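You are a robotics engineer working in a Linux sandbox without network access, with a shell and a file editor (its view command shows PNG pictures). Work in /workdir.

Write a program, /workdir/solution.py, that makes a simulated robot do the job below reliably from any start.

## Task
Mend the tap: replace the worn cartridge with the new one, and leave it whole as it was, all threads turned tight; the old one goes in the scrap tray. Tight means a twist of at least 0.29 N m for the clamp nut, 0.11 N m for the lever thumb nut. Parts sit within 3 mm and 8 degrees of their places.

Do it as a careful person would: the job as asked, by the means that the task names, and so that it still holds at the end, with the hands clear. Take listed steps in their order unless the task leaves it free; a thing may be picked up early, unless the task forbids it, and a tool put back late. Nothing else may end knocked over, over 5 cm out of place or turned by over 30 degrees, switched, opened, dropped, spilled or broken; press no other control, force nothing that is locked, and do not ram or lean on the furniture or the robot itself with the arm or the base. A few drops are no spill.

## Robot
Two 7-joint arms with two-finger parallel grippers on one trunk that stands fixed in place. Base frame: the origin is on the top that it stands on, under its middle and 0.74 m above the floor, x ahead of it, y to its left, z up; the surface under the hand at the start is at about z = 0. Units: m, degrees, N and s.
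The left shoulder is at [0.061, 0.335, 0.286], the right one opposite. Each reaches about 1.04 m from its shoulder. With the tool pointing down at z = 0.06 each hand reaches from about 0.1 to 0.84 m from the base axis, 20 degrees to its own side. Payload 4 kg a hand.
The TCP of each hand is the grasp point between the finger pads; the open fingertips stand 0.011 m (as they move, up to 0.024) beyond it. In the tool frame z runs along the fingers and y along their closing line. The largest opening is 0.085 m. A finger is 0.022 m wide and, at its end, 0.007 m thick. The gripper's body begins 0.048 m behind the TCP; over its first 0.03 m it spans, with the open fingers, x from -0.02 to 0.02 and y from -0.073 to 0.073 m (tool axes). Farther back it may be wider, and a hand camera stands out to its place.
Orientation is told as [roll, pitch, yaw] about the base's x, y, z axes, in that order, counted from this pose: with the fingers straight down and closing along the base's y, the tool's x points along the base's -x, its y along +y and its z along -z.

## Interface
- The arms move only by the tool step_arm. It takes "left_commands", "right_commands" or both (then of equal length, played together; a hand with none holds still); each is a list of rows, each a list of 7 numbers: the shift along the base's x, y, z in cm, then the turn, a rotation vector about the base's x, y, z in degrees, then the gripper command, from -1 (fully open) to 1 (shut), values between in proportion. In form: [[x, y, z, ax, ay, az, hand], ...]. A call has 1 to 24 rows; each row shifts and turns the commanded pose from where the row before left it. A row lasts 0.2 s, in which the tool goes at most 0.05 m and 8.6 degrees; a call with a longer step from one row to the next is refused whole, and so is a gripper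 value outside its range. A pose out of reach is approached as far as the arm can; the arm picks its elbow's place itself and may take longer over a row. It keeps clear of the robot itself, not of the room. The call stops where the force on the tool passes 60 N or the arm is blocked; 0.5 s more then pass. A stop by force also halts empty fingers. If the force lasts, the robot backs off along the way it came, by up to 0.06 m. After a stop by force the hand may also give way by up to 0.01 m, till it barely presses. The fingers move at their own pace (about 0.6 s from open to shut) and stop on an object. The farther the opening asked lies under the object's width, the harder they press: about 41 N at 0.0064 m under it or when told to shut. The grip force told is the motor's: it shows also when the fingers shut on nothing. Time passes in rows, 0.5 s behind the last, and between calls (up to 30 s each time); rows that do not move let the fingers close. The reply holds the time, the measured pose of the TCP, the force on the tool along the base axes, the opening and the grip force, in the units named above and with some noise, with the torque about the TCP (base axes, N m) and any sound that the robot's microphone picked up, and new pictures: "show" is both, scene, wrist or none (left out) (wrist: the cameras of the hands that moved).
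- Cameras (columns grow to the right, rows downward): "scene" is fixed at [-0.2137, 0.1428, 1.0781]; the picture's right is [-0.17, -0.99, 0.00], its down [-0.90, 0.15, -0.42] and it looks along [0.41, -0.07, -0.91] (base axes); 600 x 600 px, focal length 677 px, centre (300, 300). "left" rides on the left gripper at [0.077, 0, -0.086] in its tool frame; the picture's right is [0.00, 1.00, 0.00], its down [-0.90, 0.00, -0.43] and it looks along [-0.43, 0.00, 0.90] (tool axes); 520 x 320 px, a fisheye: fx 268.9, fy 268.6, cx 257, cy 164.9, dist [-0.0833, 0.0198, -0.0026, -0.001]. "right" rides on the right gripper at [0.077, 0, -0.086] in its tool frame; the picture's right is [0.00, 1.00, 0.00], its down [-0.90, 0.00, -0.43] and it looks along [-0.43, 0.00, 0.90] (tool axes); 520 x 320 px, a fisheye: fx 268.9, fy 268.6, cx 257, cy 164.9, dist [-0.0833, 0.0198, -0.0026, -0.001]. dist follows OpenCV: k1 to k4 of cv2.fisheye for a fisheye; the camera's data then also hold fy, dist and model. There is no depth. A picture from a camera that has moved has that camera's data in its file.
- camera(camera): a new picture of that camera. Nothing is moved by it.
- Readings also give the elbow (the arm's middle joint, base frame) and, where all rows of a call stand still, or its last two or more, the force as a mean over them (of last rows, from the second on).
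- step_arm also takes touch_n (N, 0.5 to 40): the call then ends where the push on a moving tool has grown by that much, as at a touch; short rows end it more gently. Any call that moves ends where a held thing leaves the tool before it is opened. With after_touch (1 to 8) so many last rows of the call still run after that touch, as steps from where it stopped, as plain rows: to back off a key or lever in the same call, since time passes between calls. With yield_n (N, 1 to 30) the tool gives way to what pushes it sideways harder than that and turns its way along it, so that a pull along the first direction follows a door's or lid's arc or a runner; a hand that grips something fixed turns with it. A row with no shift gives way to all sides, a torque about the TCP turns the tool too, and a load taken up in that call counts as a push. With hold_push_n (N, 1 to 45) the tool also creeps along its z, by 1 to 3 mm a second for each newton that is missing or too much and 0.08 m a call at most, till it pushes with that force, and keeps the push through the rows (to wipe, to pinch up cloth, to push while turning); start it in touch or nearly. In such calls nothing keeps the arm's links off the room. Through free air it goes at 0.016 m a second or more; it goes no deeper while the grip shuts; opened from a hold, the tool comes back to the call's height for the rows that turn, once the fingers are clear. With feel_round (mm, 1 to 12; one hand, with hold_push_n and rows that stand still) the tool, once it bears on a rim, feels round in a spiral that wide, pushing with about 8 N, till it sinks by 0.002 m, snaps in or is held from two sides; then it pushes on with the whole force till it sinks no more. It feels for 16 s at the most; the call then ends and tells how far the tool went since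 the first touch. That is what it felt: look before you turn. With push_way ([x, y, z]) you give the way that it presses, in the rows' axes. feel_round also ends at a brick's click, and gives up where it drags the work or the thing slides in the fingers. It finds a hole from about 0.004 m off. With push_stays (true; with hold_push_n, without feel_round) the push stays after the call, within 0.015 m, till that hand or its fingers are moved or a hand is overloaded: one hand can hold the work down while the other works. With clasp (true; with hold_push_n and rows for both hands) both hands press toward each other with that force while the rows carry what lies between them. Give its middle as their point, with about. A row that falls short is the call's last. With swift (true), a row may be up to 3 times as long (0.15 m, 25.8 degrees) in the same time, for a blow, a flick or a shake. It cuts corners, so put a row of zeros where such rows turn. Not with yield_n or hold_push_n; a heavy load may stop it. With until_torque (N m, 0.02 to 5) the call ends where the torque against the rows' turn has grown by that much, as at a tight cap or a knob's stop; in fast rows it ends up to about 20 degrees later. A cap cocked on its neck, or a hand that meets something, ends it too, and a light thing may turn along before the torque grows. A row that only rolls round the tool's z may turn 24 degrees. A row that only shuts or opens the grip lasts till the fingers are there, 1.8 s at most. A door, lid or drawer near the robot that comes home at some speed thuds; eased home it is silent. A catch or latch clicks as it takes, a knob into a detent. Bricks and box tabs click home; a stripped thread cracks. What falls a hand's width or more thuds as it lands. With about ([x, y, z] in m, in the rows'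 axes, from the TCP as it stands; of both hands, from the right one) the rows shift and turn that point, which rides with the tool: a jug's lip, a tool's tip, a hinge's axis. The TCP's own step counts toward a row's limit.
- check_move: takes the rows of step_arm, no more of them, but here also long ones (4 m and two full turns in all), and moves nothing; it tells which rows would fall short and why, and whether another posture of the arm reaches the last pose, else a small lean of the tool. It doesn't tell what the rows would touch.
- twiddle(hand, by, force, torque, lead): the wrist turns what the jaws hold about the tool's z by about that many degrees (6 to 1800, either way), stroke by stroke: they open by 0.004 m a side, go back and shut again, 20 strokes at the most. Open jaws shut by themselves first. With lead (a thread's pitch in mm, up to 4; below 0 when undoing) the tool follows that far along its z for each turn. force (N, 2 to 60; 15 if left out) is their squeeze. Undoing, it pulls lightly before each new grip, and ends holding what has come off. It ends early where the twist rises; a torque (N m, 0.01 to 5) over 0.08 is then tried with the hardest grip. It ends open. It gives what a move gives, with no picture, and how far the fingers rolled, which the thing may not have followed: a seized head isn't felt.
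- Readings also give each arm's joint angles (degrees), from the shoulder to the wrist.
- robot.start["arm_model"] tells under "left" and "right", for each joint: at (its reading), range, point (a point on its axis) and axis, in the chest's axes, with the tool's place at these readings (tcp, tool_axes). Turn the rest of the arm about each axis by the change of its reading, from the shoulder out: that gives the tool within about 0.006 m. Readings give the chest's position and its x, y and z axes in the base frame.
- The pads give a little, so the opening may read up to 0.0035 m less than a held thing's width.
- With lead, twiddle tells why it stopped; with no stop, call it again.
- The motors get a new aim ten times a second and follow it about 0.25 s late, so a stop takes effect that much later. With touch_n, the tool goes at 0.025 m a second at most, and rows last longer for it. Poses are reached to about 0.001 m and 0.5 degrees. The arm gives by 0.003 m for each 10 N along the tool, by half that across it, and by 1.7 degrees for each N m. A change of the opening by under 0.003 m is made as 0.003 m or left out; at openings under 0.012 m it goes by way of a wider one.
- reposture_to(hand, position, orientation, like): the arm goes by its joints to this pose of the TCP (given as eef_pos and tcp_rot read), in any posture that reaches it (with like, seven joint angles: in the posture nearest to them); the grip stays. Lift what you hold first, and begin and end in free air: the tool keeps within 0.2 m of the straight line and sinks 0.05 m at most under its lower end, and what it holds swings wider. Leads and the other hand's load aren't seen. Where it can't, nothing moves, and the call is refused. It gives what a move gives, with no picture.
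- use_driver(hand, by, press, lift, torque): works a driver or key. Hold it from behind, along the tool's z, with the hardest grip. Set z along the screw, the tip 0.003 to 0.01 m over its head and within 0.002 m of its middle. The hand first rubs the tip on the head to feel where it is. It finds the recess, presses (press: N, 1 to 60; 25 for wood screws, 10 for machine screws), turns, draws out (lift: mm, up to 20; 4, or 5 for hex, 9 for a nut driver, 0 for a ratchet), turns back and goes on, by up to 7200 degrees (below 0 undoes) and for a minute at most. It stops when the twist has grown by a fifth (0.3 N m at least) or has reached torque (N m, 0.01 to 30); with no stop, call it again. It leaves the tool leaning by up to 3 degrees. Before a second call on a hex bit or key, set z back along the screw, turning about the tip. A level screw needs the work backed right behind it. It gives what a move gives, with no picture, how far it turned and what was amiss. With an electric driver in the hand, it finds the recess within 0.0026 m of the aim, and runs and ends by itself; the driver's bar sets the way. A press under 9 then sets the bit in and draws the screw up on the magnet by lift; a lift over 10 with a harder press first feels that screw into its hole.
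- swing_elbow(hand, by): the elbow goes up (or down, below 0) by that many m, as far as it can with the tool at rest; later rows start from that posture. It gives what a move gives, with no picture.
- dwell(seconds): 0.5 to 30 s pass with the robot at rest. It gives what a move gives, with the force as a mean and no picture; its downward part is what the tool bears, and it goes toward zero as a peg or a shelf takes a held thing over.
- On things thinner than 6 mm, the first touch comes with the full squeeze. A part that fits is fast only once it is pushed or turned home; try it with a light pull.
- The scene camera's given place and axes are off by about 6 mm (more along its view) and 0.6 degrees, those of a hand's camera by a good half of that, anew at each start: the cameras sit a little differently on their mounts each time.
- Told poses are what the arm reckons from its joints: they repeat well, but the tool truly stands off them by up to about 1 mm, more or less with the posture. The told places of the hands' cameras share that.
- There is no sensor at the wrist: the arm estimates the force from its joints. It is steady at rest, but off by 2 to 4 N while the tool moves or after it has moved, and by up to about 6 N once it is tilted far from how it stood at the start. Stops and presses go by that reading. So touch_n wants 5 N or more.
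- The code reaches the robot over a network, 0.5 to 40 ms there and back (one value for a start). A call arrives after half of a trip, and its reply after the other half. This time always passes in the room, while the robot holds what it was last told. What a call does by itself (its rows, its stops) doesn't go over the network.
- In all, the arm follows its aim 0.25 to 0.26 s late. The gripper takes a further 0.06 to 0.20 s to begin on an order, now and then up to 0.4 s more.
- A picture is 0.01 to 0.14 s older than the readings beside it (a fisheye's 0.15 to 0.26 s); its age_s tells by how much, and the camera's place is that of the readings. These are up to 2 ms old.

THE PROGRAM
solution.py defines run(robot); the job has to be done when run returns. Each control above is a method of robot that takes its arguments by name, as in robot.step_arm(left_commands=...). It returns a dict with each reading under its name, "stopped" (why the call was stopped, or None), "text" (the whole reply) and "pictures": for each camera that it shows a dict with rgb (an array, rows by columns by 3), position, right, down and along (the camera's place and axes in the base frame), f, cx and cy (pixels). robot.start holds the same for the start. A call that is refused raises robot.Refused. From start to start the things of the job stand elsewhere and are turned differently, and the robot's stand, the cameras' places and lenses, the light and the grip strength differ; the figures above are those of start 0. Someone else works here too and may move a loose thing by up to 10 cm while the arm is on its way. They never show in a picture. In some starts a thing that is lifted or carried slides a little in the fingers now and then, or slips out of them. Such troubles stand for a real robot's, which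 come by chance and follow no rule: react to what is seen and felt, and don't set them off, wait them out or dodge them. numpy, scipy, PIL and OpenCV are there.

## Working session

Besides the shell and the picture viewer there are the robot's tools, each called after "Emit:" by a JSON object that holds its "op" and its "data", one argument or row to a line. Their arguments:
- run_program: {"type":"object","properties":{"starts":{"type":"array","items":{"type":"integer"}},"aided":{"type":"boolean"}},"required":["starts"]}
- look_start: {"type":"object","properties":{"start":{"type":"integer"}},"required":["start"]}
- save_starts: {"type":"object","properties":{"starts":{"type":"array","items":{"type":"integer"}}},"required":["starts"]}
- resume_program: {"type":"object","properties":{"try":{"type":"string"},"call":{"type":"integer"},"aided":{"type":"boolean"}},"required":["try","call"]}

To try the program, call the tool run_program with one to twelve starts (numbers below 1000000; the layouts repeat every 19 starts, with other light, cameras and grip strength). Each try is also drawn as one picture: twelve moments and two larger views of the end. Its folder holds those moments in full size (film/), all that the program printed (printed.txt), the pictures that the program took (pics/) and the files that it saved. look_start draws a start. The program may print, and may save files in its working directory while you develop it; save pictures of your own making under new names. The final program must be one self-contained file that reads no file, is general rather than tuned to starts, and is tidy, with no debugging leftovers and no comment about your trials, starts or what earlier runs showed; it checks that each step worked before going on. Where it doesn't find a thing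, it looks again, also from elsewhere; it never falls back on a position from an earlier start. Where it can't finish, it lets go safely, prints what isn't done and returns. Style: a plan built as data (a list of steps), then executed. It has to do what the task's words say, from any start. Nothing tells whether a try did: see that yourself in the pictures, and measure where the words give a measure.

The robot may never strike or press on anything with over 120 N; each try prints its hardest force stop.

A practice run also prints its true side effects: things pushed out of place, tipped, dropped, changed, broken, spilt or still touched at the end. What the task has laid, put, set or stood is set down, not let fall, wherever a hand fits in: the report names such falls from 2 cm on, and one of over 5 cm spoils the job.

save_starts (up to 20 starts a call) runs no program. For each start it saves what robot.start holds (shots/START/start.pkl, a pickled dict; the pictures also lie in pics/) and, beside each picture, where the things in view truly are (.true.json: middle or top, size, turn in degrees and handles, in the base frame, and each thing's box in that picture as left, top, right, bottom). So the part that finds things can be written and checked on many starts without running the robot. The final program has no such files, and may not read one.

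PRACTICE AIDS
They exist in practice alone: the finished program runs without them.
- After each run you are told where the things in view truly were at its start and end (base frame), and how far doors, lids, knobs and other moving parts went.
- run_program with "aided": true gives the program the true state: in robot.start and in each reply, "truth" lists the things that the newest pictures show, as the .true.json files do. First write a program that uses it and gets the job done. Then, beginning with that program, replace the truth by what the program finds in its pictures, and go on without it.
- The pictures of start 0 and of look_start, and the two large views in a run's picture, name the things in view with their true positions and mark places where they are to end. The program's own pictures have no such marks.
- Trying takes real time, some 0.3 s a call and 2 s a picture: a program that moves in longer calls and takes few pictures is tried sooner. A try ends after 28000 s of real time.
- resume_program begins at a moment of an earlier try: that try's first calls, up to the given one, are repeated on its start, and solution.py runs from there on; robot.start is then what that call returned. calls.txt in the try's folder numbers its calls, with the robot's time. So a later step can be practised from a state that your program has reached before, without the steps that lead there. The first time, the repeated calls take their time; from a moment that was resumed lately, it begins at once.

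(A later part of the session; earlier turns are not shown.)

```bash
cd /workdir; awk '/## fit the stop ring/,0' runs/028_start45/log.txt | cut -c1-200 | head -24; grep -h "NOTE\|AXIS\|SETBACK" runs/028_start41/log.txt | cut -c1-150; grep -h "raise_elbow" -B1 runs/028_start4*/log.txt | cut -c1-200 | head
```

```text
## fit the stop ring
344 travel<locate<fetch t602 p 169.8 159.7 250.2 r 0.5 0.1 -90.1 F -0 1 1 T 0.02 o 54.1 g0 q7 -15 ey -0.14 
345 rest<shoot<look t603 p 170.1 159.6 250.1 r 0.3 -0.1 -90.2 F -0 1 1 T -0.01 o 54.1 g0 q7 -15 ey -0.14 
   NOTE stop ring 0.80 [170.  160.9   0. ] 0.0 err [-0.  -0.1  0. ] -0.0 tilt 0 
346 travel<pick<fetch t604 p 170.1 161.0 250.0 r 0.0 0.3 -89.7 F -1 2 1 T 0.03 o 54.1 g0 q7 -14 ey -0.14 
347 pick<fetch<fit t605 p 169.5 161.0 69.2 r -0.1 -0.1 -89.7 F -1 1 0 T 0.02 o 54.1 g0 q7 -24 ey -0.08 
348 lower<pick<fetch t608 p 169.5 161.3 39.1 r -0.1 0.0 -89.7 F 0 2 1 T -0.06 o 54.1 g0 q7 -26 ey -0.07 
349 rest<shoot<look t608 p 169.6 161.1 39.1 r 0.0 0.0 -89.7 F 0 1 2 T -0.05 o 54.1 g0 q7 -26 ey -0.07 
350 rise<travel<locate t610 p 170.2 161.3 250.5 r -0.1 0.1 -89.7 F -0 0 -1 T -0.05 o 54.1 g0 q7 -14 ey -0.14 
351 travel<locate<fetch t611 p 170.1 161.3 249.6 r 0.0 0.0 -90.2 F -1 0 -0 T -0.08 o 54.1 g0 q7 -15 ey -0.14 
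352 rest<shoot<look t612 p 170.1 161.2 249.7 r 0.0 0.1 -90.2 F -1 0 -0 T -0.08 o 54.1 g0 q7 -15 ey -0.14 
   NOTE stop ring 0.79 [169.6 160.4   0. ] 0.0 err [-0.4 -0.6  0. ] -0.0 tilt 0 
353 travel<pick<fetch t613 p 169.5 160.6 249.7 r 0.0 0.1 -90.2 F -1 1 0 T -0.06 o 54.1 g0 q7 -15 ey -0.14 
354 pick<fetch<fit t615 p 169.6 160.0 69.3 r 0.0 0.0 -90.2 F -0 2 0 T 0.10 o 54.1 g0 q7 -24 ey -0.08 
355 lower<pick<fetch t617 p 169.9 159.9 38.6 r 0.0 0.0 -90.2 F -1 1 -0 T 0.10 o 54.1 g0 q7 -26 ey -0.07 
356 rest<shoot<look t618 p 170.0 160.0 38.9 r 0.0 0.1 -90.2 F -1 1 -0 T 0.10 o 54.1 g0 q7 -26 ey -0.07 
357 rise<travel<locate t620 p 169.5 159.7 250.6 r -0.1 0.1 -90.2 F -2 0 0 T -0.05 o 54.1 g0 q7 -15 ey -0.14 
358 travel<locate<fetch t621 p 168.7 160.5 250.5 r 0.0 0.1 -89.7 F -2 0 0 T -0.10 o 54.1 g0 q7 -15 ey -0.14 
359 rest<shoot<look t622 p 168.8 160.5 250.5 r 0.0 0.1 -89.7 F -1 0 0 T -0.10 o 54.1 g0 q7 -15 ey -0.14 
   NOTE stop ring 0.80 [169.6 160.9   0. ] 0.0 err [-0.4 -0.1  0. ] -0.0 tilt 0 
360 travel<pick<fetch t623 p 170.1 160.8 249.4 r -0.4 -0.2 -90.2 F -1 0 1 T -0.05 o 54.1 g0 q7 -15 ey -0.14 
361 pick<fetch<fit t625 p 169.7 161.0 69.1 r -0.1 -0.2 -90.2 F -0 1 -1 T 0.00 o 54.1 g0 q7 -24 ey -0.08 
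362 lower<pick<fetch t627 p 169.7 160.8 38.4 r -0.1 -0.2 -90.2 F -2 1 -1 T 0.00 o 54.1 g0 q7 -26 ey -0.07 
363 rest<shoot<look t628 p 169.9 161.0 38.8 r -0.1 -0.1 -90.2 F -2 1 -1 T -0.01 o 54.1 g0 q7 -26 ey -0.07 
   NOTE tap 0.76 [323.9 129.4   0. ] 0.5 
   NOTE scrap tray 0.82 [174.  -29.2   0. ] 36.5 err [1.  0.8 0. ] -0.5 tilt 0 
   NOTE new cartridge 0.72 [330.5 -10.3   0. ] 0.0 err [0.5 0.7 0. ] -83.0 tilt 0 
   AXIS [323.7 129.9   0. ] 0.0 [0.325, 0.13, 0.131] mount [ 73.3   0.3 -80.9   0. ]
   AXIS [325.1 130.    0. ] 0.0 [0.325, 0.13, 0.131] mount [ 73.3   0.3 -80.9   0. ]
   NOTE scrap tray 0.72 [172.3 -28.    0. ] 36.0 err [-0.7  2.   0. ] -1.0 tilt 0 
   NOTE new cartridge 0.65 [330.1 -11.1   0. ] 0.0 err [ 0.1 -0.1  0. ] -83.0 tilt 0 
   NOTE new cartridge 0.74 [329.7 -11.1   0. ] 85.0 err [-0.3 -0.1  0. ] 2.0 tilt 0 
   NOTE new cartridge 0.77 [329.7 -11.1   0. ] 85.0 err [-0.3 -0.1  0. ] 2.0 tilt 0 
   NOTE new cartridge 0.76 [329.7 -11.6   0. ] 85.0 err [-0.3 -0.6  0. ] 2.0 tilt 0 
   NOTE new cartridge 0.74 [329.3 -11.8   0. ] 85.0 err [-0.7 -0.8  0. ] 2.0 tilt 0 
   NOTE clamp nut 0.88 [ 520.8 -171.3    0. ] 0.0 err [-0.2 -1.3  0. ] -0.0 tilt 0 
   NOTE clamp nut 0.86 [ 520.5 -169.8    0. ] -105.0 err [-0.5  0.2  0. ] -0.0 tilt 0 
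   NOTE clamp nut 0.86 [ 520.3 -169.7    0. ] -105.0 err [-0.7  0.3  0. ] -0.0 tilt 0 
   NOTE stop ring 0.79 [ 420.  -170.8    0. ] 0.0 err [0.  0.2 0. ] -0.0 tilt 0 
   NOTE stop ring 0.84 [ 419.7 -170.5    0. ] -45.0 err [-0.3  0.5  0. ] -0.0 tilt 0 
   NOTE stop ring 0.84 [ 419.3 -171.     0. ] -45.0 err [-0.7  0.   0. ] -0.0 tilt 0 
   NOTE dome 0.81 [ 309.2 -108.7    0. ] 0.0 err [-0.8  1.3  0. ] -0.0 tilt 0 
   NOTE dome 0.75 [ 309.2 -109.8    0. ] 0.0 err [-0.8  0.2  0. ] -0.0 tilt 0 
   NOTE dome 0.75 [ 309.3 -109.8    0. ] 0.0 err [-0.7  0.2  0. ] -0.0 tilt 0 
   NOTE dome 0.75 [ 309.5 -110.3    0. ] 0.0 err [-0.5 -0.3  0. ] -0.0 tilt 0 
   NOTE lever 0.80 [150.4 120.3   0. ] 44.0 err [ 1.2 -0.9  0. ] -1.0 tilt 0 
   NOTE lever 0.82 [150.1 121.    0. ] 44.5 err [ 0.8 -0.2  0. ] -0.5 tilt 0 
   NOTE lever 0.77 [150.5 121.5   0. ] 44.5 err [1.3 0.3 0. ] -0.5 tilt 0 
   NOTE thumb nut 0.84 [380.4 -69.6   0. ] 0.0 err [0.4 0.4 0. ] -0.0 tilt 0 
   NOTE thumb nut 0.86 [379.9 -69.9   0. ] -15.0 err [-0.1  0.1  0. ] -0.0 tilt 0 
   NOTE thumb nut 0.85 [379.7 -70.1   0. ] -15.0 err [-0.3 -0.1  0. ] -0.0 tilt 0 
   NOTE cap 0.79 [200.8 222.1   0. ] 0.0 err [0.8 2.1 0. ] -0.0 tilt 0 
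   NOTE cap 0.79 [200.1 220.1   0. ] 0.0 err [0.1 0.1 0. ] -0.0 tilt 0 
   NOTE cap 0.80 [200.3 219.8   0. ] 0.0 err [ 0.3 -0.2  0. ] -0.0 tilt 0 
101 rise<lift_off<take_off t190 p 325.2 129.9 250.3 r -0.1 0.0 -75.3 F -0 -1 -2 T -0.15 o 20.0 g45 q7 10 ey -0.18 
102 raise_elbow<travel<set_down t193 p 325.0 129.8 249.8 r 0.0 0.0 -75.2 F -0 -0 -0 T -0.12 o 20.0 g45 q7 35 ey -0.16 ['right hand out of reach, approached as far as the arm can: row 1']
--
138 rise<lift_off<take_off t261 p 324.9 130.7 250.8 r 0.1 0.1 -90.1 F 2 -0 -1 T -0.01 o 33.9 g45 q7 19 ey -0.16 
139 raise_elbow<travel<set_down t262 p 324.8 131.1 250.6 r 0.1 0.1 -90.0 F 1 -2 -1 T -0.02 o 33.9 g45 q7 24 ey -0.15 ['right hand out of reach, approached as far as the arm can: row 1']
--
197 rise<lift_off<take_off t350 p 325.2 130.1 250.4 r 0.0 0.0 -75.2 F -0 -2 -0 T 0.14 o 49.6 g44 q7 10 ey -0.18 
198 raise_elbow<travel<set_down t353 p 325.2 130.1 250.4 r 0.0 0.0 -75.2 F -0 -2 -2 T 0.12 o 49.6 g45 q7 37 ey -0.16 ['right hand out of reach, approached as far as the arm can: row 1']
--
## fit the stop ring
```

```bash
cd /workdir; awk '/## put the worn/,/## fit the clamp/' runs/028_start45/log.txt | cut -c1-190
```

```text
## put the worn cartridge in the scrap tray
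204 travel<reach_for<lift_off t362 p 275.2 230.3 249.7 r 0.3 0.0 -89.9 F -1 1 0 T -0.21 o 43.5 g0 q7 18 ey -0.07 
205 reach_for<lift_off<scrap t363 p 275.7 230.3 217.7 r 0.1 0.1 -89.9 F -1 2 -1 T 0.11 o 43.5 g0 q7 18 ey -0.07 
206 lower<reach_for<lift_off t366 p 275.6 230.2 160.9 r 0.2 0.1 -89.9 F 1 0 -0 T 0.03 o 43.5 g0 q7 18 ey -0.06 
207 open<grip<lift_off t368 p 275.6 230.3 160.9 r 0.2 0.2 -89.9 F 1 0 0 T 0.00 o 24.0 g37 q7 18 ey -0.06 
208 lift_off<scrap t370 p 275.6 230.4 181.2 r 0.2 0.2 -89.9 F 0 1 0 T -0.04 o 24.0 g38 q7 18 ey -0.06 
209 rise<lift_off<scrap t370 p 275.1 230.1 250.2 r 0.1 0.1 -89.9 F 0 -0 -0 T -0.13 o 24.0 g38 q7 18 ey -0.07 
210 travel<scrap t373 p 267.9 -65.7 249.9 r 0.4 0.1 -98.1 F -1 1 0 T 0.01 o 24.0 g37 q7 29 ey -0.29 
211 rest<shoot<look t374 p 267.9 -64.9 249.7 r 0.4 -0.1 -98.0 F -2 1 0 T 0.05 o 24.0 g38 q7 28 ey -0.29 
   NOTE scrap tray 0.73 [267.7 -65.    0. ] 81.0 err [0.7 1.  0. ] 0.0 tilt 0 
212 travel<set_down<scrap t376 p 268.6 -67.3 250.4 r 0.0 0.3 -98.5 F -1 1 -1 T -0.01 o 24.0 g38 q7 29 ey -0.30 
213 set_down<scrap t378 p 268.6 -66.6 111.1 r 0.0 0.3 -98.6 F 1 -2 -0 T 0.03 o 24.0 g38 q7 28 ey -0.22 
214 lower<set_down<scrap t382 p 268.8 -66.9 81.3 r 0.0 0.3 -98.6 F -2 1 0 T 0.09 o 24.0 g38 q7 27 ey -0.20 ["stopped in row 17 (right hand): the force on the tool changed by as much as was a
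215 lower<set_down<scrap t383 p 269.0 -66.1 81.3 r 0.0 0.2 -98.6 F -1 -0 1 T -0.04 o 24.0 g38 q7 27 ey -0.20 ["stopped in row 3 (right hand): the force on the tool changed by as much as was 
216 open<release<set_down t384 p 269.1 -66.1 81.2 r 0.0 0.2 -98.6 F -1 -0 1 T -0.04 o 38.8 g0 q7 27 ey -0.20 
217 rise<set_down<scrap t386 p 269.1 -67.1 248.9 r 0.0 0.2 -98.6 F -0 0 0 T -0.07 o 38.8 g0 q7 29 ey -0.29 
218 rest<shoot<look t387 p 269.0 -67.1 249.0 r 0.0 0.2 -98.6 F -0 1 0 T -0.07 o 38.8 g0 q7 29 ey -0.29 
## fit the new cartridge
219 travel<locate<fetch t390 p 281.1 362.4 250.2 r -0.3 11.7 -107.7 F -0 0 -0 T -0.02 o 44.9 g0 q7 -1 ey 0.00 
220 rest<shoot<look t391 p 281.1 362.1 250.1 r -0.3 11.8 -107.7 F -1 -0 -1 T -0.02 o 44.9 g0 q7 -1 ey -0.00 
   NOTE new cartridge 0.65 [280.7 367.4   0. ] 0.0 err [-0.3  0.4  0. ] -33.0 tilt 0 
221 travel<read_lugs<fetch t392 p 261.1 295.1 250.8 r 0.1 0.2 -107.4 F -1 0 1 T -0.01 o 44.9 g0 q7 -1 ey -0.01 
222 read_lugs<fetch<fit t393 p 260.8 295.0 159.7 r 0.1 0.0 -107.4 F -1 -1 1 T -0.02 o 44.9 g0 q7 -2 ey -0.01 
223 rest<shoot<look t394 p 260.7 295.1 160.0 r 0.1 0.1 -107.4 F -0 -1 0 T 0.00 o 44.9 g0 q7 -2 ey -0.00 
   NOTE new cartridge 0.77 [280.8 366.6   0. ] 34.5 err [-0.2 -0.4  0. ] 1.5 tilt 0 
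224 rise<travel<pick t396 p 260.6 294.6 251.4 r 0.0 0.2 -107.4 F -1 0 1 T -0.07 o 44.9 g0 q7 -1 ey -0.01 
225 travel<pick<fetch t397 p 279.4 362.1 250.9 r 0.1 11.9 -107.5 F -1 1 1 T -0.04 o 44.9 g0 q7 -1 ey 0.00 
226 pick<fetch<fit t398 p 279.2 361.6 151.3 r 0.1 11.9 -107.5 F -1 0 0 T -0.08 o 44.9 g0 q7 -2 ey 0.00 
227 lower<pick<fetch t401 p 279.2 361.9 120.7 r 0.1 11.9 -107.5 F 0 0 0 T -0.02 o 44.9 g0 q7 -2 ey 0.01 
228 rest<shoot<look t402 p 279.2 362.0 121.1 r 0.1 11.9 -107.5 F -0 0 0 T -0.02 o 44.9 g0 q7 -2 ey 0.01 
   NOTE new cartridge 0.75 [281.1 366.9   0. ] 34.5 err [ 0.1 -0.1  0. ] 1.5 tilt 0 
229 pick<fetch<fit t402 p 279.2 362.0 121.0 r 0.1 11.9 -107.5 F -0 0 0 T -0.02 o 44.9 g0 q7 -2 ey 0.01 
230 lower<pick<fetch t404 p 279.6 361.9 94.3 r 0.1 11.9 -107.5 F -1 1 -1 T 0.05 o 44.9 g0 q7 -2 ey 0.01 
231 rest<shoot<look t406 p 279.6 361.8 94.5 r 0.1 11.9 -107.5 F -0 0 -1 T 0.06 o 44.9 g0 q7 -2 ey 0.01 
   NOTE new cartridge 0.76 [280.9 366.9   0. ] 34.5 err [-0.1 -0.1  0. ] 1.5 tilt 0 
232 pick<fetch<fit t406 p 279.1 362.4 94.5 r -0.4 12.2 -107.6 F -0 0 -1 T -0.04 o 44.9 g0 q7 -2 ey 0.01 
233 lower<pick<fetch t408 p 278.9 361.9 67.7 r -0.4 12.2 -107.6 F -1 -0 -0 T -0.04 o 44.9 g0 q7 -2 ey 0.02 
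234 rest<shoot<look t409 p 278.9 361.9 68.0 r -0.4 12.2 -107.6 F -1 0 -1 T -0.04 o 44.9 g0 q7 -2 ey 0.02 
   NOTE new cartridge 0.76 [280.9 366.3   0. ] 34.5 err [-0.1 -0.7  0. ] 1.5 tilt 0 
235 pick<fetch<fit t410 p 279.5 361.2 67.9 r 0.1 11.9 -108.0 F -1 -0 -0 T -0.04 o 44.9 g0 q7 -3 ey 0.02 
236 open<grip<pick t412 p 279.8 361.6 67.8 r 0.1 11.9 -107.9 F -1 -1 -0 T -0.07 o 24.0 g38 q7 -3 ey 0.02 
237 rise<travel<set_down t414 p 279.5 361.0 249.6 r 0.1 11.9 -107.9 F -0 -2 -0 T 0.06 o 24.0 g38 q7 -2 ey -0.00 
238 travel<set_down<park t416 p 377.3 126.0 249.3 r -0.1 11.9 -135.3 F 0 -0 -0 T -0.15 o 24.0 g38 q7 -12 ey -0.17 
239 set_down<park<fetch t417 p 377.3 127.2 107.6 r 0.1 12.1 -135.2 F -0 0 0 T 0.09 o 24.0 g38 q7 -14 ey -0.12 
240 lower<set_down<park t422 p 377.0 126.9 67.8 r 0.1 12.0 -135.2 F -1 -1 -1 T 0.07 o 24.0 g38 q7 -14 ey -0.10 ["stopped in row 24 (right hand): the force on the tool changed by as much as w
241 lower<set_down<park t423 p 376.8 127.0 67.8 r 0.1 12.0 -135.2 F -1 -1 -1 T 0.10 o 24.0 g38 q7 -14 ey -0.10 ["stopped in row 4 (right hand): the force on the tool changed by as much as wa
242 open<release<set_down t424 p 376.8 127.0 67.7 r 0.1 12.0 -135.2 F -1 -1 -2 T 0.10 o 39.6 g0 q7 -14 ey -0.10 
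243 rise<set_down<park t426 p 376.6 126.6 250.3 r 0.1 12.1 -135.2 F -0 -0 1 T -0.11 o 39.6 g0 q7 -13 ey -0.17 
244 travel<locate<fetch t429 p 380.5 130.3 249.2 r 0.4 0.0 -64.9 F -0 2 0 T -0.04 o 44.4 g0 q7 53 ey -0.15 
245 rest<shoot<look t430 p 380.6 130.2 249.5 r 0.4 0.0 -65.0 F -0 2 -0 T -0.04 o 44.4 g0 q7 53 ey -0.15 
   NOTE new cartridge 0.71 [380.4 130.8   0. ] 0.0 err [-0.6 -0.2  0. ] -6.0 tilt 0 
246 travel<read_lugs<fetch t431 p 376.9 55.5 250.0 r -0.1 0.2 -94.7 F -0 1 0 T 0.02 o 44.4 g0 q7 30 ey -0.20 
247 read_lugs<fetch<fit t432 p 376.9 55.4 160.8 r -0.1 0.0 -94.5 F 0 -0 1 T -0.08 o 44.4 g0 q7 30 ey -0.17 
248 rest<shoot<look t433 p 377.7 55.9 160.2 r -0.1 0.1 -94.5 F 0 -0 1 T 0.02 o 44.4 g0 q7 30 ey -0.17 
   NOTE new cartridge 0.75 [381.2 130.6   0. ] 4.5 err [ 0.2 -0.4  0. ] -1.5 tilt 0 
249 rise<travel<pick t435 p 376.8 56.0 250.7 r -0.1 0.2 -94.5 F -0 -0 0 T 0.01 o 44.4 g0 q7 31 ey -0.19 
250 travel<pick<fetch t436 p 380.7 131.1 250.2 r -0.2 0.1 -65.0 F 0 1 -1 T -0.09 o 44.4 g0 q7 53 ey -0.14 
251 pick<fetch<fit t438 p 381.0 130.4 149.5 r -0.1 0.2 -65.2 F -1 2 1 T -0.08 o 44.4 g0 q7 51 ey -0.13 
252 lower<pick<fetch t440 p 380.0 130.7 118.2 r -0.1 0.2 -65.2 F -1 1 -0 T 0.02 o 44.4 g0 q7 51 ey -0.12 
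253 rest<shoot<look t441 p 380.1 130.9 118.3 r -0.1 0.2 -65.2 F -1 1 -0 T 0.02 o 44.4 g0 q7 51 ey -0.12 
   NOTE new cartridge 0.76 [380.7 130.6   0. ] 4.5 err [-0.3 -0.4  0. ] -1.5 tilt 0 
254 pick<fetch<fit t441 p 381.9 130.5 119.9 r 0.0 -0.2 -64.7 F -2 2 1 T 0.07 o 44.4 g0 q7 51 ey -0.12 
255 lower<pick<fetch t444 p 381.2 130.3 92.8 r -0.1 -0.2 -64.7 F -1 1 1 T 0.09 o 44.4 g0 q7 50 ey -0.11 
256 rest<shoot<look t445 p 381.3 130.4 93.1 r 0.0 -0.2 -64.7 F -1 2 1 T 0.09 o 44.4 g0 q7 50 ey -0.11 
   NOTE new cartridge 0.75 [381.2 130.1   0. ] 4.5 err [ 0.2 -0.9  0. ] -1.5 tilt 0 
257 pick<fetch<fit t445 p 381.3 130.3 93.0 r 0.0 -0.2 -65.3 F -1 2 1 T 0.10 o 44.4 g0 q7 50 ey -0.11 
258 lower<pick<fetch t447 p 380.8 130.4 65.8 r 0.0 -0.2 -65.2 F -1 1 1 T 0.11 o 44.4 g0 q7 49 ey -0.10 
259 rest<shoot<look t448 p 380.8 130.4 66.0 r 0.0 -0.2 -65.2 F -1 1 1 T 0.11 o 44.4 g0 q7 49 ey -0.10 
   NOTE new cartridge 0.69 [381.2 130.1   0. ] 4.5 err [ 0.2 -0.9  0. ] -1.5 tilt 0 
260 pick<fetch<fit t449 p 381.6 129.7 65.9 r 0.0 -0.1 -64.8 F -0 1 1 T 0.14 o 44.4 g0 q7 50 ey -0.10 
261 open<grip<pick t451 p 381.6 129.7 65.9 r -0.2 0.3 -64.7 F -0 1 1 T 0.02 o 24.0 g38 q7 50 ey -0.10 
262 rise<travel<insert t452 p 380.7 129.2 250.1 r -0.2 0.2 -64.7 F -1 2 -0 T -0.07 o 24.0 g38 q7 54 ey -0.15 
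263 travel<insert<fit t455 p 275.4 229.7 249.9 r 0.0 0.1 -159.2 F -0 2 -0 T 0.00 o 24.0 g38 q7 -46 ey -0.06 
264 rest<insert<fit t456 p 275.5 229.6 249.6 r 0.0 0.1 -159.1 F -0 1 -0 T 0.02 o 24.0 g38 q7 -46 ey -0.06 
265 insert<fit t457 p 275.4 229.4 250.5 r 0.0 0.1 -159.6 F -0 1 -0 T 0.00 o 24.0 g38 q7 -47 ey -0.06 
266 lower<insert<fit t462 p 275.5 230.0 202.1 r 0.0 0.1 -159.6 F -1 1 -1 T 0.01 o 24.0 g38 q7 -47 ey -0.05 
267 lower<insert<fit t467 p 274.6 229.9 161.1 r -0.1 0.1 -159.7 F -4 -0 2 T 0.05 o 24.0 g37 q7 -47 ey -0.04 ["stopped in row 23 (right hand): the force on the tool changed by as much as was 
268 lower<insert<fit t468 p 274.6 229.6 161.1 r 0.0 0.1 -159.6 F -3 0 2 T 0.07 o 24.0 g38 q7 -47 ey -0.05 ["stopped in row 3 (right hand): the force on the tool changed by as much as was ask
269 open<release<fit t470 p 276.1 229.7 160.7 r 0.0 0.1 -159.6 F -2 1 1 T -0.01 o 39.6 g0 q7 -47 ey -0.04 
270 touch_top<fit t470 p 275.3 229.5 223.1 r -0.1 0.1 -159.7 F 0 0 -1 T 0.00 o 39.6 g0 q7 -47 ey -0.06 
271 open<touch_top<fit t472 p 275.2 229.6 223.0 r -0.1 0.1 -159.6 F -0 1 -1 T 0.05 o 0.0 g31 q7 -47 ey -0.06 
272 rest<touch_top<fit t472 p 275.2 229.6 223.0 r -0.1 0.1 -159.6 F -0 1 -1 T 0.05 o 0.0 g31 q7 -47 ey -0.06 
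273 touch_top<fit t473 p 275.8 230.3 220.3 r 0.0 0.1 -159.7 F -1 1 0 T 0.08 o 0.0 g30 q7 -47 ey -0.06 
274 lower<touch_top<fit t476 p 275.8 230.4 207.4 r -0.1 0.1 -159.6 F 0 0 3 T 0.08 o 0.0 g28 q7 -47 ey -0.06 ["stopped in row 10 (right hand): the force on the tool changed by as much as was 
275 lower<touch_top<fit t477 p 275.9 230.8 207.4 r -0.1 0.1 -159.7 F 0 0 3 T 0.13 o 0.0 g28 q7 -47 ey -0.06 ["stopped in row 3 (right hand): the force on the tool changed by as much as was a
276 rise<fit t478 p 275.5 229.9 249.6 r 0.0 0.1 -159.7 F -2 -0 0 T 0.11 o 0.0 g30 q7 -47 ey -0.06 
## fit the clamp nut
```

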